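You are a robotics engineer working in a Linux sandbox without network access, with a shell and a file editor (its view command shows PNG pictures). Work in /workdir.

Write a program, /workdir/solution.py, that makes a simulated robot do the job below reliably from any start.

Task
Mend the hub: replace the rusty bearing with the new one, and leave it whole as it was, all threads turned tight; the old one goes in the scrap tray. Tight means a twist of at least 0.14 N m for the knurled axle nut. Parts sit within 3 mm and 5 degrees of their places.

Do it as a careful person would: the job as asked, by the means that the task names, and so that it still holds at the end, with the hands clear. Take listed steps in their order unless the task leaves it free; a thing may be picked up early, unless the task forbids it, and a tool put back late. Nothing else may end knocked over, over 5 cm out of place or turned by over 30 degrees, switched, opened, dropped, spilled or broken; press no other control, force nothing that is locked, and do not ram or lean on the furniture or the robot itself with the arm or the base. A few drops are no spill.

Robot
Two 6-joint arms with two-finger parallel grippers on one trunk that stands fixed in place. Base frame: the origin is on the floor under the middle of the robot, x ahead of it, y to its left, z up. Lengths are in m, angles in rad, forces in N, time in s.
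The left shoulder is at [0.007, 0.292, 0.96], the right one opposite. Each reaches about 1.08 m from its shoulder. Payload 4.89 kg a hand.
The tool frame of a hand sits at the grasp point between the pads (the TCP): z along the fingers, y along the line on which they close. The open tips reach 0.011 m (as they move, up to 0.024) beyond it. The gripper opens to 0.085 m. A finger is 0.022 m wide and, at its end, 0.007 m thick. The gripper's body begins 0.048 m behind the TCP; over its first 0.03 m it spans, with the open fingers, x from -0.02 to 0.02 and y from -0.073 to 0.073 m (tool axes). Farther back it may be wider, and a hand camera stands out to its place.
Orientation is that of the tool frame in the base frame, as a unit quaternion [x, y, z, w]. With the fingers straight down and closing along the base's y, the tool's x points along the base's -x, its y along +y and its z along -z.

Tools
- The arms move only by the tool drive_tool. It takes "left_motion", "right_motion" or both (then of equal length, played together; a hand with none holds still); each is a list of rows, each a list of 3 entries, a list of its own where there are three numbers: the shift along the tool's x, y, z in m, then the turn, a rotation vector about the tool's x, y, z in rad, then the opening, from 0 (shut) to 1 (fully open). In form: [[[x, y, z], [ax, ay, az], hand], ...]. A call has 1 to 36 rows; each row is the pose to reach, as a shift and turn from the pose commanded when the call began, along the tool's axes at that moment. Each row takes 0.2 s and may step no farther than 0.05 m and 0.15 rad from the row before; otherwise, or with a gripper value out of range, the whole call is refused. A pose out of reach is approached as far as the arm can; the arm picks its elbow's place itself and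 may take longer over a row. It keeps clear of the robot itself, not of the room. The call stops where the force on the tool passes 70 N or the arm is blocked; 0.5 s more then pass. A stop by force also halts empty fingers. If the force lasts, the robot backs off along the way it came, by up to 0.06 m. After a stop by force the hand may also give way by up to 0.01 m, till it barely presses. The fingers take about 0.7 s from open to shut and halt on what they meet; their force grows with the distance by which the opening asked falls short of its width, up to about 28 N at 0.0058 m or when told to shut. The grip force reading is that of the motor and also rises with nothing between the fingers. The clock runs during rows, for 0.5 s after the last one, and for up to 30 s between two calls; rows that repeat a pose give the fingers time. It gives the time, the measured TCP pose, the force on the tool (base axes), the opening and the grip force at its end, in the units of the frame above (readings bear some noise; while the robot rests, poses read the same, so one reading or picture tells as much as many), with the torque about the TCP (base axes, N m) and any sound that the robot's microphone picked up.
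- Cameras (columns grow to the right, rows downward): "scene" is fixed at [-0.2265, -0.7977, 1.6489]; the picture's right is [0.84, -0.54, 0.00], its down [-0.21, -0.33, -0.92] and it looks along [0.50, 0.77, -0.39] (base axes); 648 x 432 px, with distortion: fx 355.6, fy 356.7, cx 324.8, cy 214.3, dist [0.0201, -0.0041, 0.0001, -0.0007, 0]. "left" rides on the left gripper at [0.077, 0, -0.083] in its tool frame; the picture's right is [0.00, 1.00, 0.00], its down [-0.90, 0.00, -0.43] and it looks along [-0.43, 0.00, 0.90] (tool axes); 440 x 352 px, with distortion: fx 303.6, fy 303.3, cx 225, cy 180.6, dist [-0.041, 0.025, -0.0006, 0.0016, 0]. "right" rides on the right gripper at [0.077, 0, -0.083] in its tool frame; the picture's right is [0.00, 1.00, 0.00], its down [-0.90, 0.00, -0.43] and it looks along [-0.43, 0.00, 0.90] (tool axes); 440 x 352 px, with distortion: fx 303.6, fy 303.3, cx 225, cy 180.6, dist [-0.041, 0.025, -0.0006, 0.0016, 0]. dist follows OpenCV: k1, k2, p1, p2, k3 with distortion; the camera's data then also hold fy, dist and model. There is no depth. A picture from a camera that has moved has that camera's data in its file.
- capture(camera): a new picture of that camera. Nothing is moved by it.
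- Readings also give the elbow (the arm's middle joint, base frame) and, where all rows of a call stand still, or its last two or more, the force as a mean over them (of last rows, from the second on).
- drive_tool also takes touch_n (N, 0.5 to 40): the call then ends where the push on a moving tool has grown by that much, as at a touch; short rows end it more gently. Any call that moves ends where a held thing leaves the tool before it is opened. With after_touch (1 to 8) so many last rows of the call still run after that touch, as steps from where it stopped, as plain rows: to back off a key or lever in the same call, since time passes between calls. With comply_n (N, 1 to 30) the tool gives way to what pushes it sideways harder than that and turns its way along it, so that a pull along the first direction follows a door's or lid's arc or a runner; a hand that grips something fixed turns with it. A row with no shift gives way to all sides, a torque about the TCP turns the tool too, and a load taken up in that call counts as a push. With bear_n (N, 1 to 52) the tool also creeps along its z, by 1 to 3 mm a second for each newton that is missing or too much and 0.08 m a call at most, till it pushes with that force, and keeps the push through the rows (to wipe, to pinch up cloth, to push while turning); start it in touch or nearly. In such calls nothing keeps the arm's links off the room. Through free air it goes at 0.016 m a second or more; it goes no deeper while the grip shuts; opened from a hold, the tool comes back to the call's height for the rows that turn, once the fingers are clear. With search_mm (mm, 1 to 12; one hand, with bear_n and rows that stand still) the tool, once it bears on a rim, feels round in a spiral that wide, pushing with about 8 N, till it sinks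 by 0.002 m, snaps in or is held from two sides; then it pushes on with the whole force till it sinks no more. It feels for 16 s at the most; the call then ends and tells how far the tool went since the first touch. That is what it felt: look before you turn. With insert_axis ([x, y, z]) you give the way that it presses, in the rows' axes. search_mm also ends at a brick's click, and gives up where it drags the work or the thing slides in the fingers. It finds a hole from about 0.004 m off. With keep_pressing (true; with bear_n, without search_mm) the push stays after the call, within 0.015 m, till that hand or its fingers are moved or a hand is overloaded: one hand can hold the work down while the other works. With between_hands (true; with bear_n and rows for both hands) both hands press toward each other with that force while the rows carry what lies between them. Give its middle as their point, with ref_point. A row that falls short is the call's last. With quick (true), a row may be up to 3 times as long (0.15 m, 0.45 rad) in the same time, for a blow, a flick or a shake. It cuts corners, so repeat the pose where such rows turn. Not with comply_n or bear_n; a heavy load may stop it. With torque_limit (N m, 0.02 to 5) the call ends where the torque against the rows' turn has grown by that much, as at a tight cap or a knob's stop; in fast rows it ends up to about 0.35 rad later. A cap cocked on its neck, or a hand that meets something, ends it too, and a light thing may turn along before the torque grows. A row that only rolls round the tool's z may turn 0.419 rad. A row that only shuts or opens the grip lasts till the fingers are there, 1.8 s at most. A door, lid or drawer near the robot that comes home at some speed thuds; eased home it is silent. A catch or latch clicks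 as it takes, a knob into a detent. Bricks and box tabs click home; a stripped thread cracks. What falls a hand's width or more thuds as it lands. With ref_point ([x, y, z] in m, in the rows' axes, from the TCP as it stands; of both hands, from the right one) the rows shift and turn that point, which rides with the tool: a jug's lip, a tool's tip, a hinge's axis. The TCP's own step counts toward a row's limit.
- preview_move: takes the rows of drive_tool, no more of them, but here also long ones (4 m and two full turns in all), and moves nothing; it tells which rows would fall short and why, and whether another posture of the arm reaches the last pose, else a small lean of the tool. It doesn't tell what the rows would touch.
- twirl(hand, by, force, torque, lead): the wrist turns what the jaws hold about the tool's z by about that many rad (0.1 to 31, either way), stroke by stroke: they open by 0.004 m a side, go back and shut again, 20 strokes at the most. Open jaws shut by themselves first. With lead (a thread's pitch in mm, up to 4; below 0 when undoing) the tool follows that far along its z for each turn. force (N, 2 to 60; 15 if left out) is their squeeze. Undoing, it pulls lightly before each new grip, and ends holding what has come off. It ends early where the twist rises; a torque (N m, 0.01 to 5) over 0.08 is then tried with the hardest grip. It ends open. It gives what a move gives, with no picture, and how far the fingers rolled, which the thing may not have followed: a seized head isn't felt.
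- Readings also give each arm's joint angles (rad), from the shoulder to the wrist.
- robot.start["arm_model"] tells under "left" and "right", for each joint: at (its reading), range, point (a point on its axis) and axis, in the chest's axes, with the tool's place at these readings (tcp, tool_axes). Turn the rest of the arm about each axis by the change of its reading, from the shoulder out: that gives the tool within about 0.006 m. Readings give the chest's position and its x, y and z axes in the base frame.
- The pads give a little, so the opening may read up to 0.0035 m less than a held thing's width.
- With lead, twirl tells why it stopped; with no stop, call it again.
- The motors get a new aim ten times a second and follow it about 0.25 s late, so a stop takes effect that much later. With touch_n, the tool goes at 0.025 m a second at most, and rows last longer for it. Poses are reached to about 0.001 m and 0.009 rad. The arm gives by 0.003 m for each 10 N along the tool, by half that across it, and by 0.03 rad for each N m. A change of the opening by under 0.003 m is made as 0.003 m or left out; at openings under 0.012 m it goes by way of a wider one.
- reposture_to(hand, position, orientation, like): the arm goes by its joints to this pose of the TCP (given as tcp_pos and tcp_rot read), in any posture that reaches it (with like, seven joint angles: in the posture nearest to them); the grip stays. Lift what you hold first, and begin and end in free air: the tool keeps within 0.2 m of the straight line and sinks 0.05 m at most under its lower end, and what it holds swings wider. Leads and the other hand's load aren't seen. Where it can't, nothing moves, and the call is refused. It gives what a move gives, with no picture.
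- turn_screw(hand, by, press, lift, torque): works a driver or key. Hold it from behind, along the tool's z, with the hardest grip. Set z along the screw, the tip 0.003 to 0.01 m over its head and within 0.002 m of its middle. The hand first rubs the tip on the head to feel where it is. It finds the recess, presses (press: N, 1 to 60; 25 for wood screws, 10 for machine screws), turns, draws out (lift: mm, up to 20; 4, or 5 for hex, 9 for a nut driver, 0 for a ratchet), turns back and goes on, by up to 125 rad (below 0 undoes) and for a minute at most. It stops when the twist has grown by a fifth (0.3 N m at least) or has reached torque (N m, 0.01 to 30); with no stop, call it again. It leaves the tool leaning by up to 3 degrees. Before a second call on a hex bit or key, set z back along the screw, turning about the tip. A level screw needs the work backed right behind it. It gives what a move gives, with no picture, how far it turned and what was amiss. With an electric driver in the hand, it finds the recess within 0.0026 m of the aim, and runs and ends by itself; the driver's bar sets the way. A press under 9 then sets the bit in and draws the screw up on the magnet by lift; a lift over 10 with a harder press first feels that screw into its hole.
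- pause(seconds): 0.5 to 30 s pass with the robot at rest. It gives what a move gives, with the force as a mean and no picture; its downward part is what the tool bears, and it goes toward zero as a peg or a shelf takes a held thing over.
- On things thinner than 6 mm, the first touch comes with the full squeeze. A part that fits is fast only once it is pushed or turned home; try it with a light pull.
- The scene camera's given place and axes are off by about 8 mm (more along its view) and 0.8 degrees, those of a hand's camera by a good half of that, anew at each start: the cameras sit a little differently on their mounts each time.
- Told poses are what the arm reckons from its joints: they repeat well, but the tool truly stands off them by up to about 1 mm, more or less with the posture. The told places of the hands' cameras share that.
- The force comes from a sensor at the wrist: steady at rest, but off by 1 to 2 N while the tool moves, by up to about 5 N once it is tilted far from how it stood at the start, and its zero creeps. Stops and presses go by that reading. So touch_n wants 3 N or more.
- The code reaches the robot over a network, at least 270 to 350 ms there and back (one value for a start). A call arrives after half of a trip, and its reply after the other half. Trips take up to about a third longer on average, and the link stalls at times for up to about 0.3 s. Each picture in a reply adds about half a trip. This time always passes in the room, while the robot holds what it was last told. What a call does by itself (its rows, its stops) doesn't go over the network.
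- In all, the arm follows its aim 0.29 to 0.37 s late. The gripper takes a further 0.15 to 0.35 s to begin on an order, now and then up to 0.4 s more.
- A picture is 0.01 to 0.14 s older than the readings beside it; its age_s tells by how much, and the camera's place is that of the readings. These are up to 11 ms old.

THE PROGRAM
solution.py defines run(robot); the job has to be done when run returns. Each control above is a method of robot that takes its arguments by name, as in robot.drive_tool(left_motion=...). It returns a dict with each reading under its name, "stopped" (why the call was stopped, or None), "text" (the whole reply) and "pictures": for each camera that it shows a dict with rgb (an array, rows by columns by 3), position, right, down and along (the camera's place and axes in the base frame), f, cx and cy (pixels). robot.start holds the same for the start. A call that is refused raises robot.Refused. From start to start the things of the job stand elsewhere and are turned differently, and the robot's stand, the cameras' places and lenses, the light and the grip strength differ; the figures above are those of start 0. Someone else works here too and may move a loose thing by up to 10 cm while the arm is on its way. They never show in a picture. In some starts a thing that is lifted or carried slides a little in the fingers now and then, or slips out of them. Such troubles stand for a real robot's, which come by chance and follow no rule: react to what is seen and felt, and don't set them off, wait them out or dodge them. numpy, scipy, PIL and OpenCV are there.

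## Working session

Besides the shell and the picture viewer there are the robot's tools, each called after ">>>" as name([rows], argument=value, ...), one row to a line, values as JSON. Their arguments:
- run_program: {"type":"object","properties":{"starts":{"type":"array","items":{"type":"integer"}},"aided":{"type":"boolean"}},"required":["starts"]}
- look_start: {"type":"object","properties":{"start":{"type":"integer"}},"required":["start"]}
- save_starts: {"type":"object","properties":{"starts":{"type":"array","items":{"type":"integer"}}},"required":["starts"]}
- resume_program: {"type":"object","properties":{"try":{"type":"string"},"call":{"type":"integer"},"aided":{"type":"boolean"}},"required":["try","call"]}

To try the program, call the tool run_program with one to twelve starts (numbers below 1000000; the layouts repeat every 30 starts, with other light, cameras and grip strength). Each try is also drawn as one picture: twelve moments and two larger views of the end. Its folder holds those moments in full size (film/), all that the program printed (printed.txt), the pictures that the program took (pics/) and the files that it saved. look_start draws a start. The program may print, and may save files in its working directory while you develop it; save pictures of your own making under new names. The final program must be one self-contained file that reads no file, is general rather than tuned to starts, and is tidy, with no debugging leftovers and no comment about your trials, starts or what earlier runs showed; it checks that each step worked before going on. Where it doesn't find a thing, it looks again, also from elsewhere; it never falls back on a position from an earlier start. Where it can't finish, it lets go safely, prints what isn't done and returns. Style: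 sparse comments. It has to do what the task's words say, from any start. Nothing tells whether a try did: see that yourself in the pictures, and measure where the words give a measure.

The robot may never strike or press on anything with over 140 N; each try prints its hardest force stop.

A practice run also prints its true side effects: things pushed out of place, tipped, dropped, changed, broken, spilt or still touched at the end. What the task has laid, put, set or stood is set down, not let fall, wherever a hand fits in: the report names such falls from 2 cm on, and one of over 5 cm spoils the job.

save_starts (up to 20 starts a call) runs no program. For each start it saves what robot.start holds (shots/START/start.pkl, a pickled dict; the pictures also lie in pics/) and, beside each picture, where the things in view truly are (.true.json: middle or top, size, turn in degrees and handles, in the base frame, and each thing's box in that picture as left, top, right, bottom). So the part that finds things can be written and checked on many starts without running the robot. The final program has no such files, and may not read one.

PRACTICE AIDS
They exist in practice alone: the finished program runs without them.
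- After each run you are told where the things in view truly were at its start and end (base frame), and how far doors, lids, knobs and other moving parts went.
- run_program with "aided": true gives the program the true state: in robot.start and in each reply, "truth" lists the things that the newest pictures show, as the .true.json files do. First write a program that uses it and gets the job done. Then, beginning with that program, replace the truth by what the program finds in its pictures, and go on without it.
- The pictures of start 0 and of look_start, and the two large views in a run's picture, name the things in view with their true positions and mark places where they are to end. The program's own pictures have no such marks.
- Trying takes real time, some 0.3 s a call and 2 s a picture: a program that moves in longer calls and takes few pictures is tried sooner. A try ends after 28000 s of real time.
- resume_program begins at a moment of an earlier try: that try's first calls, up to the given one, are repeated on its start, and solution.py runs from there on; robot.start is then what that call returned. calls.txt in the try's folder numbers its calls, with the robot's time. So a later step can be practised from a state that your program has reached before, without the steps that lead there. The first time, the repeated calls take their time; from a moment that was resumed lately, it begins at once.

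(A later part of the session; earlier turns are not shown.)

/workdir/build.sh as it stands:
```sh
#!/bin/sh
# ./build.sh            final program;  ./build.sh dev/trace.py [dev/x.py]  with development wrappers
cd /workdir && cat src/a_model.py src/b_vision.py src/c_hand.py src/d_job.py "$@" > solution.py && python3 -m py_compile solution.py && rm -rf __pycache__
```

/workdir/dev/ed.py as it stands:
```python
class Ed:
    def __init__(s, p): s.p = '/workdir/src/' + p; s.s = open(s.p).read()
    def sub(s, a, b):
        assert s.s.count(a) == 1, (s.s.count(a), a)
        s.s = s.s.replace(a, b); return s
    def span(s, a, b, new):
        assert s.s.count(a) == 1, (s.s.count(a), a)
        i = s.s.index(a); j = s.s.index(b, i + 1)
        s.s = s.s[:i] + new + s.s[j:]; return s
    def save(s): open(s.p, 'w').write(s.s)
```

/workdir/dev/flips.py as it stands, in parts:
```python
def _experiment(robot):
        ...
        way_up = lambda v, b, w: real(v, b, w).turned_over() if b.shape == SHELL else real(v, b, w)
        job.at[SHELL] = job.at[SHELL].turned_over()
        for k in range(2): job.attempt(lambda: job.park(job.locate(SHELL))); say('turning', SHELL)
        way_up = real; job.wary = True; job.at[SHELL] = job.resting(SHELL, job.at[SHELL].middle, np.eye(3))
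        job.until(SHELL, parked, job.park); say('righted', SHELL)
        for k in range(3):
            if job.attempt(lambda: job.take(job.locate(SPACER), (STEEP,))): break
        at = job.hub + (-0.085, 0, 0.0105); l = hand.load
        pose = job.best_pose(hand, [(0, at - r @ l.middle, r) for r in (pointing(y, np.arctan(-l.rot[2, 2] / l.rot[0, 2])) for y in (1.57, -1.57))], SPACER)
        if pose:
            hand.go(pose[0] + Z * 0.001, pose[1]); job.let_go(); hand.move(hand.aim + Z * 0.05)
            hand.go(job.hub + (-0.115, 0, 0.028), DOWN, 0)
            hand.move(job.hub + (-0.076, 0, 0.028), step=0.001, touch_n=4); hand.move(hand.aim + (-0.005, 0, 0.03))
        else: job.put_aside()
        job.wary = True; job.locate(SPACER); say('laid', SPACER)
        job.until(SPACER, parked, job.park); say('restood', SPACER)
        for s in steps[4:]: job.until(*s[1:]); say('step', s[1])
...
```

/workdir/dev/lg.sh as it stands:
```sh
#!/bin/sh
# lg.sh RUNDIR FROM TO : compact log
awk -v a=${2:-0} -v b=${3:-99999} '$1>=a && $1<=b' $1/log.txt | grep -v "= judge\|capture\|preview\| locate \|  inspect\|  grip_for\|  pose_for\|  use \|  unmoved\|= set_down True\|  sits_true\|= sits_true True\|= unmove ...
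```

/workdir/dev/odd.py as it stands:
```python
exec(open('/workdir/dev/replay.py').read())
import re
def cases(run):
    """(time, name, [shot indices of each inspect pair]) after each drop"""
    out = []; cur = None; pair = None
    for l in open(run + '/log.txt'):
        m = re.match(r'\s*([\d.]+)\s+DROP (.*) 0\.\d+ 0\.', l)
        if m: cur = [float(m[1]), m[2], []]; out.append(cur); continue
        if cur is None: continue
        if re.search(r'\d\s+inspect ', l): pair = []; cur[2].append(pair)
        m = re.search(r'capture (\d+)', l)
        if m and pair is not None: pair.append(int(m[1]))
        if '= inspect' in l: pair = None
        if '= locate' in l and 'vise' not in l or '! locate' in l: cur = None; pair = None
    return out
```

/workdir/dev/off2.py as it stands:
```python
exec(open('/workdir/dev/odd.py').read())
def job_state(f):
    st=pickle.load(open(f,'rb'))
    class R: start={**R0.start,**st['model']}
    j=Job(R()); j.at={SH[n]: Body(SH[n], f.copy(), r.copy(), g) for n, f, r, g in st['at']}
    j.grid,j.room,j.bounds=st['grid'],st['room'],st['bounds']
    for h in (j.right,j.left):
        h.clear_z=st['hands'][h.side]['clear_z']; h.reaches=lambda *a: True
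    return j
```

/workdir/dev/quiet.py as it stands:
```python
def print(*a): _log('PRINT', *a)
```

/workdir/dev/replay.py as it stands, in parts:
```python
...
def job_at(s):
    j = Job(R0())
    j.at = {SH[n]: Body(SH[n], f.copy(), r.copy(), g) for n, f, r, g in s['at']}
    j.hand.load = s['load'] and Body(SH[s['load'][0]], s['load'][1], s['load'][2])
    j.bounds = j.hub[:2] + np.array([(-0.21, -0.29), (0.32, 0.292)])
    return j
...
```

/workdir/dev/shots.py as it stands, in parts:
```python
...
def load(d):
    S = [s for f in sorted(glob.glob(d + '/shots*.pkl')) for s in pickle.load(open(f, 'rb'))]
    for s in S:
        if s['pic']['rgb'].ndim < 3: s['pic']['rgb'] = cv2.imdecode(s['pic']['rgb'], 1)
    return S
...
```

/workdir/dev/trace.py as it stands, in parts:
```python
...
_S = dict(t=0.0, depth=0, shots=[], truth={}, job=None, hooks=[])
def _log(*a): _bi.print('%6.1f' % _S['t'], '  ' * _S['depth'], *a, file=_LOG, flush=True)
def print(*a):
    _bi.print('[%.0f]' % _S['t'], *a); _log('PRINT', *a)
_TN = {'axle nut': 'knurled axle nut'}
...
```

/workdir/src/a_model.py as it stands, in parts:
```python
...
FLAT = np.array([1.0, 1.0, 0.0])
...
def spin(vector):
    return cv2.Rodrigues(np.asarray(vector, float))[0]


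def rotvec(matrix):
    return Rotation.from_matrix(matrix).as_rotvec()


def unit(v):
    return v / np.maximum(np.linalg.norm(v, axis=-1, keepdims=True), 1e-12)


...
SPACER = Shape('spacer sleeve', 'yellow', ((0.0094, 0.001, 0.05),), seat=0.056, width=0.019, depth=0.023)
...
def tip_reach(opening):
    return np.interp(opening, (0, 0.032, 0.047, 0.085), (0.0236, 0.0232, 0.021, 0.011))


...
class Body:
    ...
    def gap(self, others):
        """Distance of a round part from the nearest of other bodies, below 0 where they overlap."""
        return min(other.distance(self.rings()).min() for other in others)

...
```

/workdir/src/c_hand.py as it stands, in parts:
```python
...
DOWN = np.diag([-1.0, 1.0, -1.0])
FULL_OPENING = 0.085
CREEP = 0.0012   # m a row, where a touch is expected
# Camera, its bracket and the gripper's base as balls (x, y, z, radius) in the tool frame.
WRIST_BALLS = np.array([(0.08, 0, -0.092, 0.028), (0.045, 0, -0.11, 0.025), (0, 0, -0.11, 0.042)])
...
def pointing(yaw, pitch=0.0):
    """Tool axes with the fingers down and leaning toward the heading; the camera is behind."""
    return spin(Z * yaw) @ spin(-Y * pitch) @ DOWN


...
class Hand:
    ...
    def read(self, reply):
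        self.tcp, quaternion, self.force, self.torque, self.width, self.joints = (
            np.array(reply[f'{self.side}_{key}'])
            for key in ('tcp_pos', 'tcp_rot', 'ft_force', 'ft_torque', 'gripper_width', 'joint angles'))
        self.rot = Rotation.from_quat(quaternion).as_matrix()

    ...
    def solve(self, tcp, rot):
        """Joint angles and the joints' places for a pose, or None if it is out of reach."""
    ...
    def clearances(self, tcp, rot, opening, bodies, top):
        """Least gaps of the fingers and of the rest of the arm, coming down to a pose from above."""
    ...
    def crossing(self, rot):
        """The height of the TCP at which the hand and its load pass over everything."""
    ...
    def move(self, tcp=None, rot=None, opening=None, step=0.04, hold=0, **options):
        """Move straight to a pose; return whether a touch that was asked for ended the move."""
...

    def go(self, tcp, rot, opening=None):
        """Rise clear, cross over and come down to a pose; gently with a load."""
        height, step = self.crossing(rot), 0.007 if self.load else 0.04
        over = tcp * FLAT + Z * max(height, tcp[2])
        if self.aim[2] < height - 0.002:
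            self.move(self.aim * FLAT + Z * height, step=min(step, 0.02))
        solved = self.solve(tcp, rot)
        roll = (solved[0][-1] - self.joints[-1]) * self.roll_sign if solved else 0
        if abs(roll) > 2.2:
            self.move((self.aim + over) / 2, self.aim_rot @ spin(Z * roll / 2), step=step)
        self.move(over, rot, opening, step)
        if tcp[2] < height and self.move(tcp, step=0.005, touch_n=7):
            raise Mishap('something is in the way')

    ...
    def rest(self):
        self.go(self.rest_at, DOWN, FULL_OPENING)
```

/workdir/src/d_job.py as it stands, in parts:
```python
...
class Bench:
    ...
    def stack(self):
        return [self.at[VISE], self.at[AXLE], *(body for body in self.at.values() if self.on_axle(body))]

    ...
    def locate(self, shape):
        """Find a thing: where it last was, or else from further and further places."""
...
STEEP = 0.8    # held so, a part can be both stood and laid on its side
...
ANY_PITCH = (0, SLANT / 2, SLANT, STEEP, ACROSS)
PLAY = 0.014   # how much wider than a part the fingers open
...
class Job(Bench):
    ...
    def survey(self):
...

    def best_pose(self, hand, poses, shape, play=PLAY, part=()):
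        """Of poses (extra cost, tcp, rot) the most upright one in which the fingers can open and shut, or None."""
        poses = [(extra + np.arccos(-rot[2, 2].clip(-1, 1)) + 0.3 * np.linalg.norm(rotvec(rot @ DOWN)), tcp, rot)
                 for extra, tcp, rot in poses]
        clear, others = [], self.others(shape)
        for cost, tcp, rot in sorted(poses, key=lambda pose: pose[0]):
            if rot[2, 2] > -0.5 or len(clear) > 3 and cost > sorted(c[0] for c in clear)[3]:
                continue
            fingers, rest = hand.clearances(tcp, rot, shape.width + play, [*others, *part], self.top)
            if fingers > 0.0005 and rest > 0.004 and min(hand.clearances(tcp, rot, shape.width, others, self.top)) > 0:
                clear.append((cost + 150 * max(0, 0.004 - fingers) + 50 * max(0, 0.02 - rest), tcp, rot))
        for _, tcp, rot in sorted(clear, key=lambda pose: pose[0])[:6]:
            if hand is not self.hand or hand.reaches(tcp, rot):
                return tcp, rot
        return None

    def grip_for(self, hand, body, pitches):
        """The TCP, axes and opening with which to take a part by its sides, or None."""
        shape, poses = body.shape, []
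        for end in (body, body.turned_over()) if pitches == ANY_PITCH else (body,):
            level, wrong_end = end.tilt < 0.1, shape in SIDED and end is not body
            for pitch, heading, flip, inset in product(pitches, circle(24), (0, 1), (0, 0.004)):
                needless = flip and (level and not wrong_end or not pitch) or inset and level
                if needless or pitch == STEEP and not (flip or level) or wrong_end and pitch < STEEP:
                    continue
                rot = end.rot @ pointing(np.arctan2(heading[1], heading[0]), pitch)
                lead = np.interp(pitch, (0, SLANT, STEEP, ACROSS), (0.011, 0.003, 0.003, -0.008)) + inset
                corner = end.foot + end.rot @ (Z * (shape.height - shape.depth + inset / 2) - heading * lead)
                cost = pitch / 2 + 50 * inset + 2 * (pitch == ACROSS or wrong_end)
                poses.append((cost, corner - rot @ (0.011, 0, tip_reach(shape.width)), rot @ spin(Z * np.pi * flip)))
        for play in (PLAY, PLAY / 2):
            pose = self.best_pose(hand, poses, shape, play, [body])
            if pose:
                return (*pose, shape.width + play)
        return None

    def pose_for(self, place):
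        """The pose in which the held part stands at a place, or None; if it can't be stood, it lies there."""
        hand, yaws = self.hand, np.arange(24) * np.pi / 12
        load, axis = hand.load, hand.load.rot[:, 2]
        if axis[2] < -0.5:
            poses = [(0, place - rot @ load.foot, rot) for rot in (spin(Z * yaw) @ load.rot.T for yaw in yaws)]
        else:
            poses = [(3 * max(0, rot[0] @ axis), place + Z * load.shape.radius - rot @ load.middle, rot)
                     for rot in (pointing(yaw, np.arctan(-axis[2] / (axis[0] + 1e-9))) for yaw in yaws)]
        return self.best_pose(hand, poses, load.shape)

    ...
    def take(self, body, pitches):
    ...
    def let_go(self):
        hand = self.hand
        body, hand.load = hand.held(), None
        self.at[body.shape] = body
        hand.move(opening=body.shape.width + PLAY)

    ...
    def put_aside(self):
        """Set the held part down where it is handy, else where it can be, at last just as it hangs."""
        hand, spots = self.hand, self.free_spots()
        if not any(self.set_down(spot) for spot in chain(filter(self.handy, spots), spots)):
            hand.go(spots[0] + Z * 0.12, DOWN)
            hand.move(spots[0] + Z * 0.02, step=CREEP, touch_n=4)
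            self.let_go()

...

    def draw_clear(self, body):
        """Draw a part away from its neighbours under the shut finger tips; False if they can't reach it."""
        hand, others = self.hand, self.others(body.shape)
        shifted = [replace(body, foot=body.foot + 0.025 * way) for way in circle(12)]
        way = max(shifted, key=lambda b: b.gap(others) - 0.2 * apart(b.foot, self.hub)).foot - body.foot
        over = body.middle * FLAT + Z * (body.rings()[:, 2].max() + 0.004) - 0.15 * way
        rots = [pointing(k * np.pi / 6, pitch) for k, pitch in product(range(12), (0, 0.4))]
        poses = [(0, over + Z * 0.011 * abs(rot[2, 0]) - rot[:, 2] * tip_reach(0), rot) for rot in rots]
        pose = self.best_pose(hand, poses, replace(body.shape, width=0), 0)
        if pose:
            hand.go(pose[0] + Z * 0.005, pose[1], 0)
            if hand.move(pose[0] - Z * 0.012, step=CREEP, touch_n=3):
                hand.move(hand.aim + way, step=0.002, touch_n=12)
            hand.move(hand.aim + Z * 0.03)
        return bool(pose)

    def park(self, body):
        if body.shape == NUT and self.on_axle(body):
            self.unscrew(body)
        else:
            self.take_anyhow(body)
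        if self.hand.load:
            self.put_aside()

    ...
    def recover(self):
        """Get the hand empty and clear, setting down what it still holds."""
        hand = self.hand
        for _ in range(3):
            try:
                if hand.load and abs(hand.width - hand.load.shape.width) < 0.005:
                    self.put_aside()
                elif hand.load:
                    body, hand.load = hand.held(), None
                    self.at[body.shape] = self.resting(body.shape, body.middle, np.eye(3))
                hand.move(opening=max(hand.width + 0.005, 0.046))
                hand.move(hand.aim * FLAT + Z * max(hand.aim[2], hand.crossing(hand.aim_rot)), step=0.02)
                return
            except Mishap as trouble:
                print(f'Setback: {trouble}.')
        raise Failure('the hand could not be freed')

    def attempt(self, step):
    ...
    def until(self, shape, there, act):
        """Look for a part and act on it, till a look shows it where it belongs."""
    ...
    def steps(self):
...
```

```bash
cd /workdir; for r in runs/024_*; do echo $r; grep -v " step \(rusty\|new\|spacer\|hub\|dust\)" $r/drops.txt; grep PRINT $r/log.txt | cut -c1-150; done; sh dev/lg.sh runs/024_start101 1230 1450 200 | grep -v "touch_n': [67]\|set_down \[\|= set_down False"
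```

```text
runs/024_start101
  461 parked axle nut true(t+0) [-0.12  -0.07   0.007] tilt 0
  651 inverted axle nut true(t-8) [-0.121 -0.07   0.008] tilt 177
  904 turning hub shell true(t+0) [0.003 0.145 0.029] tilt 90
  983 turning hub shell true(t+0) [0.    0.143 0.035] tilt 180
JOB FAIL the hand could not be freed
1148.8    PRINT Setback: the hub shell slipped.
1229.3    PRINT Setback: the hub shell slipped.
1404.9    PRINT Setback: the arm fell short.
1407.7      PRINT Setback: the arm fell short.
1410.6      PRINT Setback: the arm fell short.
1413.5      PRINT Setback: the arm fell short.
runs/024_start112
  450 parked axle nut true(t+0) [-0.12  -0.069  0.006] tilt 0
  627 inverted axle nut true(t-8) [-0.12  -0.07   0.006] tilt 179
  871 turning hub shell true(t-252) [-0.     0.001  0.081] tilt 0
  963 turning hub shell true(t-344) [-0.     0.001  0.081] tilt 0
 1144 righted hub shell true(t-525) [-0.     0.001  0.081] tilt 0
 1225 laid spacer sleeve no truth
 1262 restood spacer sleeve no truth
 2395 step axle nut true(t+0) [-0.     0.001  0.135] tilt 0
DONE
2068.3    PRINT Setback: the axle nut was missed.
runs/024_start117
  476 parked axle nut true(t+0) [-0.12   0.071  0.006] tilt 0
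  677 inverted axle nut true(t+0) [-0.121  0.071  0.006] tilt 180
  923 turning hub shell true(t+0) [-0.129  0.167  0.027] tilt 90
 1002 turning hub shell true(t+0) [-0.139  0.159  0.034] tilt 180
 1246 righted hub shell true(t-184) [-0.139  0.159  0.034] tilt 180
 1314 laid spacer sleeve true(t-293) [-0.13  -0.159  0.024] tilt 0
 1361 restood spacer sleeve true(t-340) [-0.13  -0.159  0.024] tilt 0
 2561 step axle nut true(t+0) [-0.001  0.001  0.135] tilt 0
DONE
1067.3    PRINT Setback: the hub shell slipped.
1479.6    PRINT Setback: the new bearing slipped.
runs/024_start90
  434 parked axle nut true(t+0) [-0.119 -0.07   0.006] tilt 0
  627 inverted axle nut true(t+0) [-0.121 -0.071  0.006] tilt 180
  871 turning hub shell true(t+0) [-0.126  0.16   0.028] tilt 90
  941 turning hub shell true(t+0) [-0.127  0.143  0.028] tilt 90
 1060 righted hub shell true(t+0) [0.013 0.113 0.034] tilt 0
 1159 laid spacer sleeve true(t+0) [-0.029  0.199  0.024] tilt 0
 1201 restood spacer sleeve true(t+0) [-0.029  0.199  0.024] tilt 0
 2419 step axle nut true(t+0) [ 0.    -0.001  0.135] tilt 0
DONE
 936.1  PRINT Setback: stopped in row 1 (right hand): the held thing left the tool; the commanded pose is now the measured one.
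1253.4 = inspect <hub shell [0.7575 0.1588 0.8703] tilt 1.58 err_mm [ 0.5 -1.3 -0.1]>
1253.4 = grip_for ([0.7527 0.1538 0.8874], R(z=[-0.01 0.28 -0.96] y=[0. 0.96 0.28]), 0.0560)
1253.4 = grip_for ([0.7527 0.1538 0.8874], R(z=[-0.01 0.28 -0.96] y=[0. 0.96 0.28]), 0.0560)
1285.0 put_aside
1285.0 = pose_for ([0.6906 0.0193 0.8958], R(z=[ 0. 0. -1.] y=[ 1. -0. 0.]))
1285.0 = pose_for ([0.6506 0.0293 0.8958], R(z=[ 0. 0. -1.] y=[ 1. -0. 0.]))
1285.0 = pose_for ([ 0.6106 -0.0411 0.8958], R(z=[ 0. 0. -1.] y=[-1. 0. 0.]))
1285.0 = grip_for ([0.6077 0.0491 0.8889], R(z=[ 0.19 -0.7 -0.69] y=[0.97 0. 0.26]), 0.0560)
1285.0 = pose_for ([ 0.6106 -0.0411 0.8958], R(z=[ 0. 0. -1.] y=[-1. 0. 0.]))
1307.3 = sits_true False
1307.3 = pose_for ([ 0.6115 -0.0442 0.8922], R(z=[ 0. 0.21 -0.98] y=[-1. 0. 0.]))
1323.8 #495 {'touch_n': 4} p [0.6108, -0.0445, 0.9042] F [-0.9, 0.9, -0.7] Tz 0.0 w 0.0408 
1327.1 #496 {'touch_n': 4} p [0.6113, -0.0443, 0.8946] F [-0.7, 1.0, 0.8] Tz 0.0 w 0.0408 row 12: TOUCH
1351.3 = inspect <hub shell [ 0.6168 -0.0358 0.8783] tilt 1.57 err_mm [ 1.1 -0.8 -0.7]>
1351.3 = grip_for ([0.6152 0.0492 0.8892], R(z=[ 0.01 -0.7 -0.72] y=[1. 0.02 0. ]), 0.0560)
1351.3 = grip_for ([0.6152 0.0492 0.8892], R(z=[ 0.01 -0.7 -0.72] y=[1. 0.02 0. ]), 0.0560)
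1397.0 put_aside
1397.0 = pose_for ([ 0.6984 -0.0288 0.9349], R(z=[-0.51 0.51 -0.7 ] y=[0.71 0.71 0. ]))
1397.0 = grip_for ([ 0.6906 -0.0209 0.9333], R(z=[ 0. 0. -1.] y=[ 0. 1. -0.]), 0.0560)
1397.0 = pose_for ([ 0.6984 -0.0288 0.9349], R(z=[-0.51 0.51 -0.7 ] y=[0.71 0.71 0. ]))
1404.9 PRINT Setback: the arm fell short.
1404.9 recover
1404.9 put_aside
1404.9 = pose_for ([ 0.6984 -0.0288 0.9349], R(z=[-0.51 0.51 -0.7 ] y=[0.71 0.71 0. ]))
1404.9 = grip_for ([ 0.6906 -0.0209 0.9333], R(z=[ 0. 0. -1.] y=[ 0. 1. -0.]), 0.0560)
1404.9 = pose_for ([ 0.6984 -0.0288 0.9349], R(z=[-0.51 0.51 -0.7 ] y=[0.71 0.71 0. ]))
1407.7 PRINT Setback: the arm fell short.
1407.7 put_aside
1407.7 = pose_for ([ 0.6984 -0.0288 0.9349], R(z=[-0.51 0.51 -0.7 ] y=[0.71 0.71 0. ]))
1407.7 = grip_for ([ 0.6906 -0.0209 0.9333], R(z=[ 0. 0. -1.] y=[ 0. 1. -0.]), 0.0560)
1407.7 = pose_for ([ 0.6984 -0.0288 0.9349], R(z=[-0.51 0.51 -0.7 ] y=[0.71 0.71 0. ]))
1410.6 PRINT Setback: the arm fell short.
1410.6 put_aside
1410.6 = pose_for ([ 0.6984 -0.0288 0.9349], R(z=[-0.51 0.51 -0.7 ] y=[0.71 0.71 0. ]))
1410.6 = grip_for ([ 0.6906 -0.0209 0.9333], R(z=[ 0. 0. -1.] y=[ 0. 1. -0.]), 0.0560)
1410.6 = pose_for ([ 0.6984 -0.0288 0.9349], R(z=[-0.51 0.51 -0.7 ] y=[0.71 0.71 0. ]))
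1413.5 PRINT Setback: the arm fell short.
1413.5 recover
1413.5 put_aside
1413.5 = pose_for ([ 0.6984 -0.0288 0.9349], R(z=[-0.51 0.51 -0.7 ] y=[0.71 0.71 0. ]))
1413.5 = grip_for ([ 0.6906 -0.0209 0.9333], R(z=[ 0. 0. -1.] y=[ 0. 1. -0.]), 0.0560)
1413.5 = pose_for ([ 0.6984 -0.0288 0.9349], R(z=[-0.51 0.51 -0.7 ] y=[0.71 0.71 0. ]))
1429.5 #545 {'touch_n': 4} p [0.6979, -0.0294, 0.9469] F [-0.5, 2.2, -1.9] Tz 0.17 w 0.0408 
1432.8 #546 {'touch_n': 4} p [0.6977, -0.0289, 0.9371] F [-0.1, 2.4, -0.4] Tz 0.22 w 0.0408 row 12: TOUCH
```

```bash
cd /workdir; f() { sh dev/lg.sh $1 $2 $3 210 | grep -v "touch_n': [67]\|set_down \[\|= set_down False" | uniq; }; echo 90; f runs/024_start90 890 962;  echo 112; f runs/024_start112 1990 2100; echo 112 spacer; f runs/024_start112 1160 1262; echo 101; f runs/024_start101 1100 1232 | grep -v "pose_for"; echo 117; f runs/024_start117 1020 1070
```

```text
90
 895.4 = inspect <hub shell [0.6141 0.0167 0.8798] tilt 1.57 err_mm [0.2 0.7 0.8]>
 895.4 = grip_for ([0.607 0.1038 0.8927], R(z=[ 0.36 -0.7 -0.62] y=[ 0.87 -0. 0.5 ]), 0.0560)
 936.1 #318 {} p [0.6072, 0.1036, 0.8926] F [-1.5, -2.6, 0.8] Tz 0.18 w 0.0 row 1: the held thing left the tool; the commanded pose is now the measured one
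 936.1 PRINT Setback: row 1: the held thing left the tool; the commanded pose is now the measured one.
 936.1 recover
 940.7 SAY turning
 940.7 until hub shell fn fn
112
2016.7 put_aside
2016.7 = pose_for ([ 0.6104 -0.1807 0.8802], R(z=[ 0.53 -0. -0.85] y=[0. 1. 0.]))
2016.7 = grip_for ([ 0.6203 -0.1807 0.8759], R(z=[-0. 0. -1.] y=[ 0. 1. -0.]), 0.0430)
2016.7 = pose_for ([ 0.6104 -0.1807 0.8802], R(z=[ 0.53 -0. -0.85] y=[0. 1. 0.]))
2036.8 #808 {'touch_n': 4} p [0.6097, -0.1806, 0.8921] F [-0.6, 0.3, -0.4] Tz 0.07 w 0.0281 
2040.3 #809 {'touch_n': 4} p [0.61, -0.1809, 0.8804] F [-0.1, 0.1, 1.5] Tz 0.08 w 0.0281 row 14: TOUCH
2042.0 = bring_to_axle False
2048.4 = inspect <axle nut [ 0.6205 -0.1803 0.8507] tilt 0.00 G err_mm [ 0.5 -0.3 0.7]>
2048.4 = grip_for ([ 0.6205 -0.1803 0.8759], R(z=[ 0. 0. -1.] y=[0. 1. 0.]), 0.0430)
2068.3 PRINT Setback: the axle nut was missed.
2068.3 recover
2092.7 = inspect <axle nut [ 0.6122 -0.1044 0.8507] tilt 0.00 G err_mm [ 0.2 -0.4 0.7]>
2092.7 = grip_for ([ 0.6122 -0.1044 0.8759], R(z=[ 0. 0. -1.] y=[0. 1. 0.]), 0.0430)
112 spacer
1161.7 = inspect <spacer sleeve [0.6805 0.1186 0.8507] tilt 0.00 G>
1161.7 = grip_for ([0.6684 0.1186 0.9019], R(z=[ 0.72 0. -0.7 ] y=[0. 1. 0.]), 0.0330)
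1177.7 put_aside
1177.7 = pose_for ([0.7485 0.0993 0.9017], R(z=[ 0.72 0. -0.7 ] y=[0. 1. 0.]))
1177.7 = pose_for ([0.7085 0.1093 0.9017], R(z=[ 0.72 0. -0.7 ] y=[0. 1. 0.]))
1177.7 = pose_for ([0.6685 0.1193 0.9017], R(z=[ 0.72 0. -0.7 ] y=[0. 1. 0.]))
1177.7 = grip_for ([0.6803 0.1193 0.9011], R(z=[ 0. 0. -1.] y=[0. 1. 0.]), 0.0330)
1177.7 = pose_for ([0.6685 0.1193 0.9017], R(z=[ 0.72 0. -0.7 ] y=[0. 1. 0.]))
1196.0 #440 {'touch_n': 4} p [0.6685, 0.1189, 0.9137] F [0.9, 0.5, 0.9] Tz 0.04 w 0.0187 
1199.6 #441 {'touch_n': 4} p [0.668, 0.1187, 0.9015] F [0.7, 0.0, 1.0] Tz 0.07 w 0.0187 row 14: TOUCH
1224.7 = inspect <spacer sleeve [0.6799 0.1186 0.8507] tilt 0.00 G>
1224.7 SAY laid
1224.7 until spacer sleeve fn fn
101
1109.6 = inspect <hub shell [ 0.6796 -0.022 0.9196] tilt 3.14 err_mm [-2.4 -2. -2.4]>
1109.6 = grip_for ([ 0.6687 -0.022 0.9346], R(z=[ 0.72 -0. -0.7 ] y=[ 0. 1. -0.]), 0.0560)
1134.8 put_aside
1134.8 = grip_for ([0.6552 0.0144 0.8892], R(z=[ 0.49 -0.49 -0.72] y=[ 0.71 0.71 -0. ]), 0.0560)
1148.8 PRINT Setback: the hub shell slipped.
1148.8 recover
1172.1 = inspect <hub shell [ 0.777 -0.0948 0.8783] tilt 1.57 err_mm [ 0.8 -1.2 -0.7]>
1172.1 = grip_for ([ 0.7731 -0.0916 0.896 ], R(z=[ 0. 0. -1.] y=[0.64 0.77 0. ]), 0.0560)
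1212.0 put_aside
1212.0 = grip_for ([ 0.6106 -0.051 0.8892], R(z=[ 0. 0.7 -0.72] y=[-1. 0. -0.]), 0.0560)
1229.3 PRINT Setback: the hub shell slipped.
1229.3 recover
117
1024.6 = inspect <hub shell [0.5033 0.0475 0.9205] tilt 3.14 err_mm [ 1.3 -0.5 0.5]>
1024.6 = grip_for ([0.4924 0.0475 0.9355], R(z=[ 0.72 -0. -0.7 ] y=[ 0. 1. -0.]), 0.0560)
1062.4 put_aside
1062.4 = pose_for ([0.559 0.0362 0.8901], R(z=[-0.67 0.18 -0.72] y=[0.26 0.97 0. ]))
1062.4 = grip_for ([0.4626 0.0621 0.8901], R(z=[ 0.67 -0.18 -0.72] y=[ 0.26 0.97 -0. ]), 0.0560)
1062.4 = pose_for ([0.559 0.0362 0.8901], R(z=[-0.67 0.18 -0.72] y=[0.26 0.97 0. ]))
1067.3 #370 {} p [0.4931, 0.0473, 1.0159] F [0.2, -0.8, 3.1] Tz 0.09 w 0.0111 row 12: the held thing left the tool; the commanded pose is now the measured one
1067.3 PRINT Setback: the hub shell slipped.
1067.3 recover
```

```bash
cd /workdir; cat > /tmp/a.py <<'E'
exec(open('/workdir/dev/off2.py').read())
j=job_state(sorted(glob.glob('runs/024_start101/state*'))[-1]); h=j.right
def R(z,y): z=unit(np.array(z,float)); y=np.array(y,float); y=unit(y-z*(y@z)); return np.stack([np.cross(y,z),y,z],-1)
a=(np.array([0.6152,0.0492,1.1]),R([0.01,-0.7,-0.72],[1,0.02,0])); b=(np.array([0.6984,-0.0288,1.1]),R([-0.51,0.51,-0.7],[0.71,0.71,0]))
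print(h.limits, h.home)
ja,jb=h.solve(*a)[0],h.solve(*b)[0]; print(ja,jb)
roll=(jb[-1]-ja[-1])*h.roll_sign; print(roll, np.linalg.norm(rotvec(a[1].T@b[1])))
for k in np.linspace(0,1,11):
    s=h.solve(a[0]+(b[0]-a[0])*k, a[1]@spin(rotvec(a[1].T@b[1])*k)); print(k.round(1), s and s[0].round(2))
E
python3 /tmp/a.py; sed -n '519,546p' runs/024_start101/calls.txt | tr '\n' ';'; awk '$1>=1396 && $1<1414' runs/024_start101/log.txt | grep "#\|!" | cut -c1-200
```

```text
[[-2.9671  2.9671]
 [-1.6581  1.9548]
 [ 0.      0.    ]
 [ 0.0349  2.8623]
 [-1.1519  4.7648]
 [-2.9671  2.9671]
 [-3.0543  3.0543]] [-0.306  -0.036   0.      1.5876  1.5509  1.5706 -0.306 ]
519 1394.1 s drive_tool;520 1395.3 s drive_tool;521 1397.0 s drive_tool;522 1397.6 s preview_move;523 1398.0 s preview_move;524 1398.6 s preview_move;525 1404.9 s drive_tool;526 1405.4 s preview_move;527 1405.8 s preview_move;528 1406.4 s preview_move;529 1407.7 s drive_tool;530 1408.3 s preview_move;531 1408.7 s preview_move;532 1409.3 s preview_move;533 1410.6 s drive_tool;534 1411.1 s preview_move;535 1411.6 s preview_move;536 1412.1 s preview_move;537 1413.5 s drive_tool;538 1414.0 s preview_move;539 1414.4 s preview_move;540 1415.0 s preview_move;541 1416.3 s drive_tool;542 1420.6 s drive_tool;543 1426.0 s drive_tool;544 1426.3 s capture;545 1429.5 s drive_tool;546 1432.8 s drive_tool;1397.0          #522 preview ['every row is in reach']
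1397.0          #523 preview ['every row is in reach']
1397.0            #524 preview ['every row is in reach']
1404.9        ! set_down Short the arm fell short
1404.9      ! put_aside Short the arm fell short
1404.9    ! park Short the arm fell short
1404.9          #526 preview ['every row is in reach']
1404.9          #527 preview ['every row is in reach']
1404.9            #528 preview ['every row is in reach']
1407.7        ! set_down Short the arm fell short
1407.7      ! put_aside Short the arm fell short
1407.7          #530 preview ['every row is in reach']
1407.7          #531 preview ['every row is in reach']
1407.7            #532 preview ['every row is in reach']
1410.6        ! set_down Short the arm fell short
1410.6      ! put_aside Short the arm fell short
1410.6          #534 preview ['every row is in reach']
1410.6          #535 preview ['every row is in reach']
1410.6            #536 preview ['every row is in reach']
1413.5        ! set_down Short the arm fell short
1413.5      ! put_aside Short the arm fell short
1413.5    ! recover Failure the hand could not be freed
1413.5  ! until Failure the hand could not be freed
1413.5        #538 preview ['every row is in reach']
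1413.5        #539 preview ['every row is in reach']
1413.5          #540 preview ['every row is in reach']Traceback (most recent call last):
  File "/tmp/a.py", line 6, in <module>
    ja,jb=h.solve(*a)[0],h.solve(*b)[0]; print(ja,jb)
          ~~~~~~~~~~~^^^
TypeError: 'NoneType' object is not subscriptable
```

```bash
cd /workdir; cat > /tmp/a.py <<'E'
exec(open('/workdir/dev/off2.py').read())
j=job_state(sorted(glob.glob('runs/024_start101/state*'))[-1]); h=j.right
def R(z,y): z=unit(np.array(z,float)); y=np.array(y,float); y=unit(y-z*(y@z)); return np.stack([np.cross(y,z),y,z],-1)
for z in np.arange(0.89,1.15,0.03):
    s=h.solve(np.array([0.6152,0.0492,z]),R([0.01,-0.7,-0.72],[1,0.02,0])); print(z.round(2), s and s[0].round(2))
print(h.pivots)
E
python3 /tmp/a.py
```

```text
0.89 [0.7  1.02 0.   0.72 1.19 2.14 2.42]
0.92 [0.7  1.   0.   0.68 1.13 2.14 2.42]
0.95 [0.7  0.99 0.   0.62 1.06 2.14 2.42]
0.98 [0.7  0.99 0.   0.54 0.98 2.14 2.42]
1.01 [0.7  1.   0.   0.44 0.9  2.14 2.42]
1.04 [0.7  1.04 0.   0.29 0.79 2.14 2.42]
1.07 None
1.1 None
1.13 None
[[ 0.06   -0.42    0.96  ]
 [ 0.1016 -0.2884  0.96  ]
 [ 0.1016 -0.2884  0.96  ]
 [ 0.0475 -0.4087  1.3847]
 [ 0.4212 -0.5268  1.3923]
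 [ 0.4595 -0.4057  1.3923]
 [ 0.5548 -0.4358  1.2922]]
```

```bash
cd /workdir; python3 - <<'E'
import sys; sys.path.insert(0,'dev')
from ed import Ed
e=Ed('c_hand.py')
e.sub('''    def go(self, tcp, rot, opening=None):
''','''    def rise(self, height):
        if self.aim[2] < height - 0.002:
            with suppress(Short):
                self.move(self.aim * FLAT + Z * height, step=CARRY if self.load else 0.02)

    def go(self, tcp, rot, opening=None):
''')
e.sub("0.007 if self.load else 0.04","CARRY if self.load else 0.04")
e.sub('''        if self.aim[2] < height - 0.002:
            self.move(self.aim * FLAT + Z * height, step=min(step, 0.02))
''','''        self.rise(height)
''')
e.sub('''CREEP = 0.0012   # m a row, where a touch is expected
''','''CARRY = 0.007    # m a row, with a load
CREEP = 0.0012   # m a row, where a touch is expected
''')
e.save()
e=Ed('d_job.py')
e.sub("hand.move(hand.aim * FLAT + Z * max(hand.aim[2], hand.crossing(hand.aim_rot)), step=0.02)","hand.rise(hand.crossing(hand.aim_rot))")
e.save()
E
cat > dev/wedge.py <<'E'
def _experiment(robot):
    job = Job(robot); hand = job.right; out = open('drops.txt', 'w')
    def true(shape):
        tr = _S['full'].get(_TN.get(shape.name, shape.name))
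        return 'true(t%+.0f) %s tilt %s' % (tr[0] - _S['t'], np.round(np.array(tr[1]['centre']) - job.hub, 3), tr[1].get('tilt')) if tr else 'no truth'
    def say(what, shape):
        b = job.at[shape]
        _bi.print('%5.0f' % _S['t'], what, shape.name, np.round(b.middle - job.hub, 3), np.round(b.rot[:, 2], 2), true(shape), file=out, flush=True); _log('SAY', what)
    job.survey(); steps = job.steps(); parked = lambda b: b.grounded
    try:
        for s in steps[:4]: job.until(*s[1:])
        for name, way, edge in (('left', Y, 0.06), ('front', -X, 0.045), ('right', -Y, 0.06)):
            for k in range(3):
                if job.attempt(lambda: job.take(job.locate(SPACER), (STEEP,))): break
            l = hand.load; pose = None
            for d in (0.032, 0.04, 0.05):
                at = job.hub + way * (edge + d) + Z * 0.0105
                rots = [pointing(y + np.arctan2(way[1], way[0]), np.arctan(-l.rot[2, 2] / l.rot[0, 2])) for y in (1.57, -1.57)]
                pose = pose or job.best_pose(hand, [(0, at - r @ l.middle, r) for r in rots], SPACER, 0.007)
                if pose: break
            if not pose: job.put_aside(); say('no pose ' + name, SPACER); continue
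            hand.go(pose[0] + Z * 0.001, pose[1]); job.let_go(); hand.move(hand.aim + Z * 0.05)
            rot = DOWN if way[0] else pointing(np.pi / 2 * way[1] * -1)
            hand.go(at * FLAT + way * 0.03 + Z * (job.top + 0.028), rot, 0)
            hand.move(job.hub + way * (edge + 0.031) + Z * 0.028, step=0.001, touch_n=4); hand.move(hand.aim + way * 0.005 + Z * 0.03)
            job.wary = True; job.locate(SPACER); say('laid ' + name, SPACER)
            job.until(SPACER, parked, job.park); say('restood', SPACER)
        _bi.print('DONE', file=out, flush=True)
    except (Failure, Mishap) as e: _bi.print('JOB FAIL', e, file=out, flush=True)
    job.recover(); job.hand.rest()
E
./build.sh dev/trace.py dev/wedge.py dev/quiet.py
```

```text
(no output)
```

>>> run_program(starts=[78,64], aided=true)

```text
start 78: the program ran to its end; ended at 2131 s after 699 calls; force stops 0; side effects: none; picture: runs/025_start78/film.png
truly, at the start (base frame, m): new bearing middle [0.633, 0.097, 0.855], turned -151.0 degrees; hub shell middle [0.64, -0.11, 0.932], turned -90.0 degrees; dust cover middle [0.64, -0.11, 0.972], turned -90.0 degrees; knurled axle nut middle [0.64, -0.11, 0.986], turned -90.0 degrees; scrap top [0.68, -0.3, 0.854], turned -90.0 degrees; scrap tray middle [0.68, -0.3, 0.861], turned -90.0 degrees; axle vise middle [0.64, -0.11, 0.922], turned -90.0 degrees; foot pump pedal middle [0.45, -0.59, 0.867], turned to -0.0 degrees (shut 0.0, open 24.0); leaflet middle [0.84, -0.199, 0.978], turned -90.0 degrees; tumble dryer start button middle [0.439, -0.365, 0.76], slid to -0.0 (shut 0.0, open 0.002)
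truly, at the end (base frame, m): new bearing middle [0.633, 0.097, 0.855], turned -151.0 degrees; spacer sleeve middle [0.645, -0.033, 0.859], turned 96.0 degrees; hub shell middle [0.521, -0.26, 0.885], turned -90.0 degrees; dust cover middle [0.52, -0.04, 0.856], turned -90.0 degrees; knurled axle nut middle [0.521, -0.18, 0.857], turned 58.0 degrees; rusty bearing middle [0.64, -0.11, 0.901], turned -90.0 degrees; scrap top [0.68, -0.3, 0.854], turned -90.0 degrees; foot pump pedal middle [0.45, -0.59, 0.867], turned to -0.0 degrees (shut 0.0, open 24.0)
truly, parts that move: foot pump pedal turns from 0 (shut) to 24 (open) degrees: -0 at the start, -0 to -0 on the way, -0 at the end; tumble dryer start button slides from 0 (shut) to 2 (open) mm: -0 at the start, -0 to -0 on the way, -0 at the end; tumble dryer program dial turns from 0 (shut) to 315 (open) degrees: -0 at the start, -0 to -0 on the way, -0 at the end; tumble dryer water tank slides from 0 (shut) to 200 (open) mm: 0 at the start, 0 to 0 on the way, 0 at the end; tumble dryer power button slides from 0 (shut) to 2 (open) mm: -0 at the start, -0 to -0 on the way, -0 at the end; tumble dryer door turns from 0 (shut) to 130 (open) degrees: 0 at the start, 0 to 0 on the way, 0 at the end; washing machine start button slides from 0 (shut) to 2 (open) mm: -0 at the start, -0 to -0 on the way, -0 at the end; washing machine power button slides from 0 (shut) to 2 (open) mm: -0 at the start, -0 to -0 on the way, -0 at the end
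end t 2131 cpu 544 pics 194

start 64: the program ran to its end; ended at 2167 s after 714 calls; force stops 0; side effects: none; picture: runs/025_start64/film.png
truly, at the start (base frame, m): new bearing middle [0.591, -0.027, 0.855], turned -154.0 degrees; hub shell middle [0.69, -0.16, 0.932], turned -90.0 degrees; dust cover middle [0.69, -0.16, 0.972], turned -90.0 degrees; knurled axle nut middle [0.69, -0.16, 0.986], turned -90.0 degrees; scrap top [0.73, -0.35, 0.854], turned -90.0 degrees; axle vise middle [0.69, -0.16, 0.922], turned -90.0 degrees; scrap tray middle [0.73, -0.35, 0.861], turned -90.0 degrees; tumble dryer power button middle [0.489, -0.31, 0.76], slid to -0.0 (shut 0.0, open 0.002); tumble dryer program dial middle [0.481, -0.155, 0.776], turned to -0.0 degrees (shut 0.0, open 315.0); tumble dryer start button middle [0.489, -0.415, 0.76], slid to -0.0 (shut 0.0, open 0.002)
truly, at the end (base frame, m): new bearing middle [0.591, -0.027, 0.855], turned -154.0 degrees; spacer sleeve middle [0.636, -0.16, 0.859], turned 0.0 degrees; hub shell middle [0.571, -0.31, 0.885], turned -90.0 degrees; dust cover middle [0.71, 0.04, 0.856], turned -90.0 degrees; knurled axle nut middle [0.57, -0.23, 0.857], turned -155.0 degrees; rusty bearing middle [0.69, -0.16, 0.901], turned -90.0 degrees; scrap top [0.73, -0.35, 0.854], turned -90.0 degrees; foot pump pedal middle [0.5, -0.64, 0.867], turned to -0.0 degrees (shut 0.0, open 24.0)
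truly, parts that move: tumble dryer power button slides from 0 (shut) to 2 (open) mm: -0 at the start, -0 to -0 on the way, -0 at the end; tumble dryer program dial turns from 0 (shut) to 315 (open) degrees: -0 at the start, -0 to -0 on the way, -0 at the end; tumble dryer start button slides from 0 (shut) to 2 (open) mm: -0 at the start, -0 to -0 on the way, -0 at the end; tumble dryer water tank slides from 0 (shut) to 200 (open) mm: 0 at the start, 0 to 0 on the way, 0 at the end; foot pump pedal turns from 0 (shut) to 24 (open) degrees: -0 at the start, -0 to -0 on the way, -0 at the end; tumble dryer door turns from 0 (shut) to 130 (open) degrees: 0 at the start, 0 to 0 on the way, 0 at the end; washing machine start button slides from 0 (shut) to 2 (open) mm: -0 at the start, -0 to -0 on the way, -0 at the end; washing machine power button slides from 0 (shut) to 2 (open) mm: -0 at the start, -0 to -0 on the way, -0 at the end
end t 2166 cpu 569 pics 200
```

```bash
cd /workdir; for r in runs/025_*; do echo $r; cat $r/drops.txt; done; f() { sh dev/lg.sh $1 $2 $3 210 | grep -v "touch_n': [67]\|set_down \[\|= set_down False" | uniq; }; f runs/025_start78 760 1130 | head -50; echo; f runs/025_start64 760 1150 | tail -32
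```

```text
runs/025_start64
  692 no pose left spacer sleeve [-0.13   0.05   0.025] [0. 0. 1.] true(t+0) [-0.13   0.049  0.025] tilt 0
  786 laid front spacer sleeve [-0.056 -0.     0.009] [ 0.01 -1.    0.  ] true(t+0) [-0.056 -0.002  0.009] tilt 90
JOB FAIL the spacer sleeve could not be brought to its place
runs/025_start78
  724 laid left spacer sleeve [0.002 0.071 0.009] [1.   0.02 0.  ] true(t+0) [0.001 0.071 0.009] tilt 90
JOB FAIL the spacer sleeve could not be brought to its place
 769.4 = inspect <spacer sleeve [ 0.6178 -0.0394 0.8598] tilt 1.57 err_mm [ 0.8 -0.3 0.8]>
 769.4 draw_clear <spacer sleeve [ 0.6178 -0.0394 0.8598] tilt 1.57 err_mm [ 0.8 -0.3 0.8]>
 815.4 #248 {'touch_n': 3} p [0.6427, -0.0426, 0.8918] F [0.2, 0.1, 0.7] Tz -0.01 w 0.0 row 12: TOUCH
 819.0 #249 {'touch_n': 12} p [0.6422, -0.0182, 0.8917] F [0.4, -0.1, -0.2] Tz 0.0 w 0.0 
 820.2 = draw_clear True
 820.2 PRINT Setback: the spacer sleeve lay too close to something.
 820.2 recover
 845.0 = inspect <spacer sleeve [ 0.618 -0.0382 0.8598] tilt 1.57 err_mm [ 1. -0.1 0.8]>
 845.0 draw_clear <spacer sleeve [ 0.618 -0.0382 0.8598] tilt 1.57 err_mm [ 1. -0.1 0.8]>
 890.1 #271 {'touch_n': 3} p [0.6428, -0.0415, 0.8917] F [0.4, 0.2, 0.7] Tz 0.0 w 0.0 row 12: TOUCH
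 893.7 #272 {'touch_n': 12} p [0.6425, -0.0163, 0.891] F [1.1, 0.2, 0.1] Tz -0.02 w 0.0 
 894.9 = draw_clear True
 894.9 PRINT Setback: the spacer sleeve lay too close to something.
 894.9 recover
 919.4 = inspect <spacer sleeve [ 0.6181 -0.0369 0.8587] tilt 1.54 err_mm [1.1 0.1 0.5]>
 919.4 draw_clear <spacer sleeve [ 0.6181 -0.0369 0.8587] tilt 1.54 err_mm [1.1 0.1 0.5]>
 962.2 #294 {'touch_n': 3} p [0.6425, -0.0401, 0.8914] F [0.7, 0.2, 1.2] Tz -0.01 w 0.0 row 13: TOUCH
 965.9 #295 {'touch_n': 12} p [0.6431, -0.0152, 0.8913] F [0.6, 0.6, 0.6] Tz 0.0 w 0.0 
 967.1 = draw_clear True
 967.1 PRINT Setback: the spacer sleeve lay too close to something.
 967.1 recover
 991.8 = inspect <spacer sleeve [ 0.6179 -0.0363 0.8598] tilt 1.57 err_mm [ 0.9 -0.2 0.8]>
 991.8 draw_clear <spacer sleeve [ 0.6179 -0.0363 0.8598] tilt 1.57 err_mm [ 0.9 -0.2 0.8]>
1035.1 #317 {'touch_n': 3} p [0.6424, -0.0395, 0.8916] F [0.9, 0.8, 1.1] Tz 0.0 w 0.0 row 12: TOUCH
1038.7 #318 {'touch_n': 12} p [0.6427, -0.015, 0.8914] F [0.3, 0.3, 0.5] Tz 0.0 w 0.0 
1039.9 = draw_clear True
1039.9 PRINT Setback: the spacer sleeve lay too close to something.
1039.9 recover
1064.3 = inspect <spacer sleeve [ 0.6176 -0.0354 0.8598] tilt 1.57 err_mm [ 0.6 -0.3 0.8]>
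1064.3 draw_clear <spacer sleeve [ 0.6176 -0.0354 0.8598] tilt 1.57 err_mm [ 0.6 -0.3 0.8]>
1107.8 #340 {'touch_n': 3} p [0.6422, -0.0388, 0.8915] F [0.4, 0.4, 1.1] Tz 0.01 w 0.0 row 12: TOUCH
1111.4 #341 {'touch_n': 12} p [0.6425, -0.0138, 0.8912] F [1.1, 0.4, 0.6] Tz -0.01 w 0.0 
1112.6 = draw_clear True
1112.6 PRINT Setback: the spacer sleeve lay too close to something.
1112.6 recover

 785.7 SAY laid front
 785.7 until spacer sleeve fn fn
 834.1 = inspect <spacer sleeve [ 0.6334 -0.1346 0.8595] tilt 1.57 err_mm [-0.5 1.4 0.5]>
 834.1 draw_clear <spacer sleeve [ 0.6334 -0.1346 0.8595] tilt 1.57 err_mm [-0.5 1.4 0.5]>
 875.8 #287 {'touch_n': 3} p [0.6277, -0.1598, 0.8925] F [-0.9, 0.7, -0.1] Tz -0.06 w 0.0 row 13: TOUCH
 879.4 #288 {'touch_n': 12} p [0.6024, -0.1602, 0.8922] F [-0.3, 0.8, -0.7] Tz -0.06 w 0.0 
 880.5 = draw_clear True
 880.5 PRINT Setback: the spacer sleeve lay too close to something.
 880.5 recover
 905.0 = inspect <spacer sleeve [ 0.6336 -0.1341 0.8595] tilt 1.57 err_mm [-0.4 0.9 0.5]>
 905.0 draw_clear <spacer sleeve [ 0.6336 -0.1341 0.8595] tilt 1.57 err_mm [-0.4 0.9 0.5]>
 945.1 #309 {'touch_n': 3} p [0.628, -0.1591, 0.8924] F [-1.2, 1.0, -0.4] Tz -0.06 w 0.0 row 13: TOUCH
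 948.6 #310 {'touch_n': 12} p [0.6025, -0.1599, 0.8927] F [-0.3, 0.8, -1.1] Tz -0.06 w 0.0 
 949.9 = draw_clear True
 949.9 PRINT Setback: the spacer sleeve lay too close to something.
 949.9 recover
 974.4 = inspect <spacer sleeve [ 0.6339 -0.134 0.8595] tilt 1.57 err_mm [0.1 1. 0.5]>
 974.4 draw_clear <spacer sleeve [ 0.6339 -0.134 0.8595] tilt 1.57 err_mm [0.1 1. 0.5]>
1015.7 #331 {'touch_n': 3} p [0.6276, -0.1596, 0.8916] F [-1.2, 0.7, -0.9] Tz -0.05 w 0.0 row 13: TOUCH
1019.3 #332 {'touch_n': 12} p [0.6027, -0.1594, 0.8921] F [-0.8, 0.2, -0.8] Tz -0.02 w 0.0 
1020.5 = draw_clear True
1020.5 PRINT Setback: the spacer sleeve lay too close to something.
1020.5 recover
1046.3 = inspect <spacer sleeve [ 0.6359 -0.1339 0.8595] tilt 1.57 err_mm [0.1 1.1 0.5]>
1046.3 draw_clear <spacer sleeve [ 0.6359 -0.1339 0.8595] tilt 1.57 err_mm [0.1 1.1 0.5]>
1086.4 #354 {'touch_n': 3} p [0.6313, -0.1576, 0.8929] F [-1.0, 0.6, -0.6] Tz -0.04 w 0.0 row 12: TOUCH
1090.0 #355 {'touch_n': 12} p [0.606, -0.1583, 0.8932] F [-0.3, 0.5, -1.2] Tz -0.04 w 0.0 
1091.2 = draw_clear True
1091.2 PRINT Setback: the spacer sleeve lay too close to something.
1091.2 recover
1119.7 = inspect <spacer sleeve [ 0.6359 -0.1341 0.8595] tilt 1.57 err_mm [0.1 0.9 0.5]>
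1119.7 draw_clear <spacer sleeve [ 0.6359 -0.1341 0.8595] tilt 1.57 err_mm [0.1 0.9 0.5]>
```

```bash
cd /workdir; python3 - <<'E'
import sys; sys.path.insert(0,'dev')
from ed import Ed
e=Ed('d_job.py')
e.span("    def draw_clear(self, body):","    def park(self, body):",'''    def draw_clear(self, body):
        """Take a lying part by its two ends and draw it away from its neighbours; False if there is no room."""
        hand, others, length = self.hand, self.others(body.shape), body.shape.height
        aside = unit(np.cross(body.rot[:, 2], Z))
        way = max((aside, -aside), key=lambda w: replace(body, foot=body.foot + 0.025 * w).gap(others))
        tip = body.middle + 0.005 * way - Z * 0.006
        rots = [pointing(np.arctan2(w[1], w[0]), pitch) for w, pitch in product((aside, -aside), (-0.4, 0, 0.4))]
        poses = [(0, tip + Z * 0.011 * abs(rot[2, 0]) - rot[:, 2] * tip_reach(length), rot) for rot in rots]
        pose = abs(body.rot[2, 2]) < 0.2 and self.best_pose(hand, poses, length, body)
        if pose:
            hand.go(*pose, length + PLAY)
            hand.move(opening=0)
            hand.move(hand.aim + 0.03 * way + Z * 0.001, step=0.002, touch_n=8)
            hand.move(opening=length + PLAY)
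        return bool(pose)

''')
e.sub("def best_pose(self, hand, poses, shape, play=PLAY, part=()):","def best_pose(self, hand, poses, width, part=None, play=PLAY):")
e.sub("clear, others = [], self.others(shape)\n","clear, others = [], self.others(part and part.shape)\n")
e.sub('''hand.clearances(tcp, rot, shape.width + play, [*others, *part], self.top)''','''hand.clearances(tcp, rot, width + play, [*others, part] if part else others, self.top)''')
e.sub("min(hand.clearances(tcp, rot, shape.width, others, self.top))","min(hand.clearances(tcp, rot, width, others, self.top))")
e.sub("self.best_pose(hand, poses, shape, play, [body])","self.best_pose(hand, poses, shape.width, body, play)")
e.sub("self.best_pose(hand, poses, load.shape)","self.best_pose(hand, poses, load.shape.width)")
e.save()
s=open('dev/wedge.py').read().replace("for r in rots], SPACER, 0.007)","for r in rots], SPACER.width, None, 0.007)")
open('dev/wedge.py','w').write(s)
s=open('dev/flips.py').read().replace("-1.57))], SPACER)","-1.57))], SPACER.width)")
open('dev/flips.py','w').write(s)
E
./build.sh dev/trace.py dev/wedge.py dev/quiet.py;  awk 'length>120{print FILENAME": "FNR": "length}' src/*.py
cat > /tmp/a.py <<'E'
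exec(open('/workdir/dev/off2.py').read())
for run,t in (('runs/025_start78',769),('runs/025_start64',834)):
    S=load(run); s=[s for s in S if float(s['tag'])>t+10][0]
    j=job_state(sorted(glob.glob(run+'/state*'))[-1]); j.at=job_at(s).at
    b=j.at[SPACER]; print(b.middle-j.hub,b.rot[:,2],b.gap(j.others(SPACER)))
    j.hand.go=lambda *a: print('go',a[0],a[1][:,2].round(2),a[1][:,1].round(2)); j.hand.move=lambda *a,**k: None
    t0=time.process_time(); print(j.grip_for(j.right,b,ANY_PITCH), time.process_time()-t0); print(j.draw_clear(b))
E
python3 /tmp/a.py
```

```text
[0.0017 0.071  0.0094] [1.     0.0026 0.    ] 0.00149198059516472
None 1.80747518
go [ 0.6428 -0.0343  0.874 ] [ 0.  0. -1.] [1. 0. 0.]
True
[-0.0564 -0.0003  0.0094] [ 0.0068 -1.      0.    ] 0.001853483196980768
None 2.184500518
go [ 0.6207 -0.1597  0.8764] [ 0.39  0.   -0.92] [-0.01  1.    0.  ]
True
```

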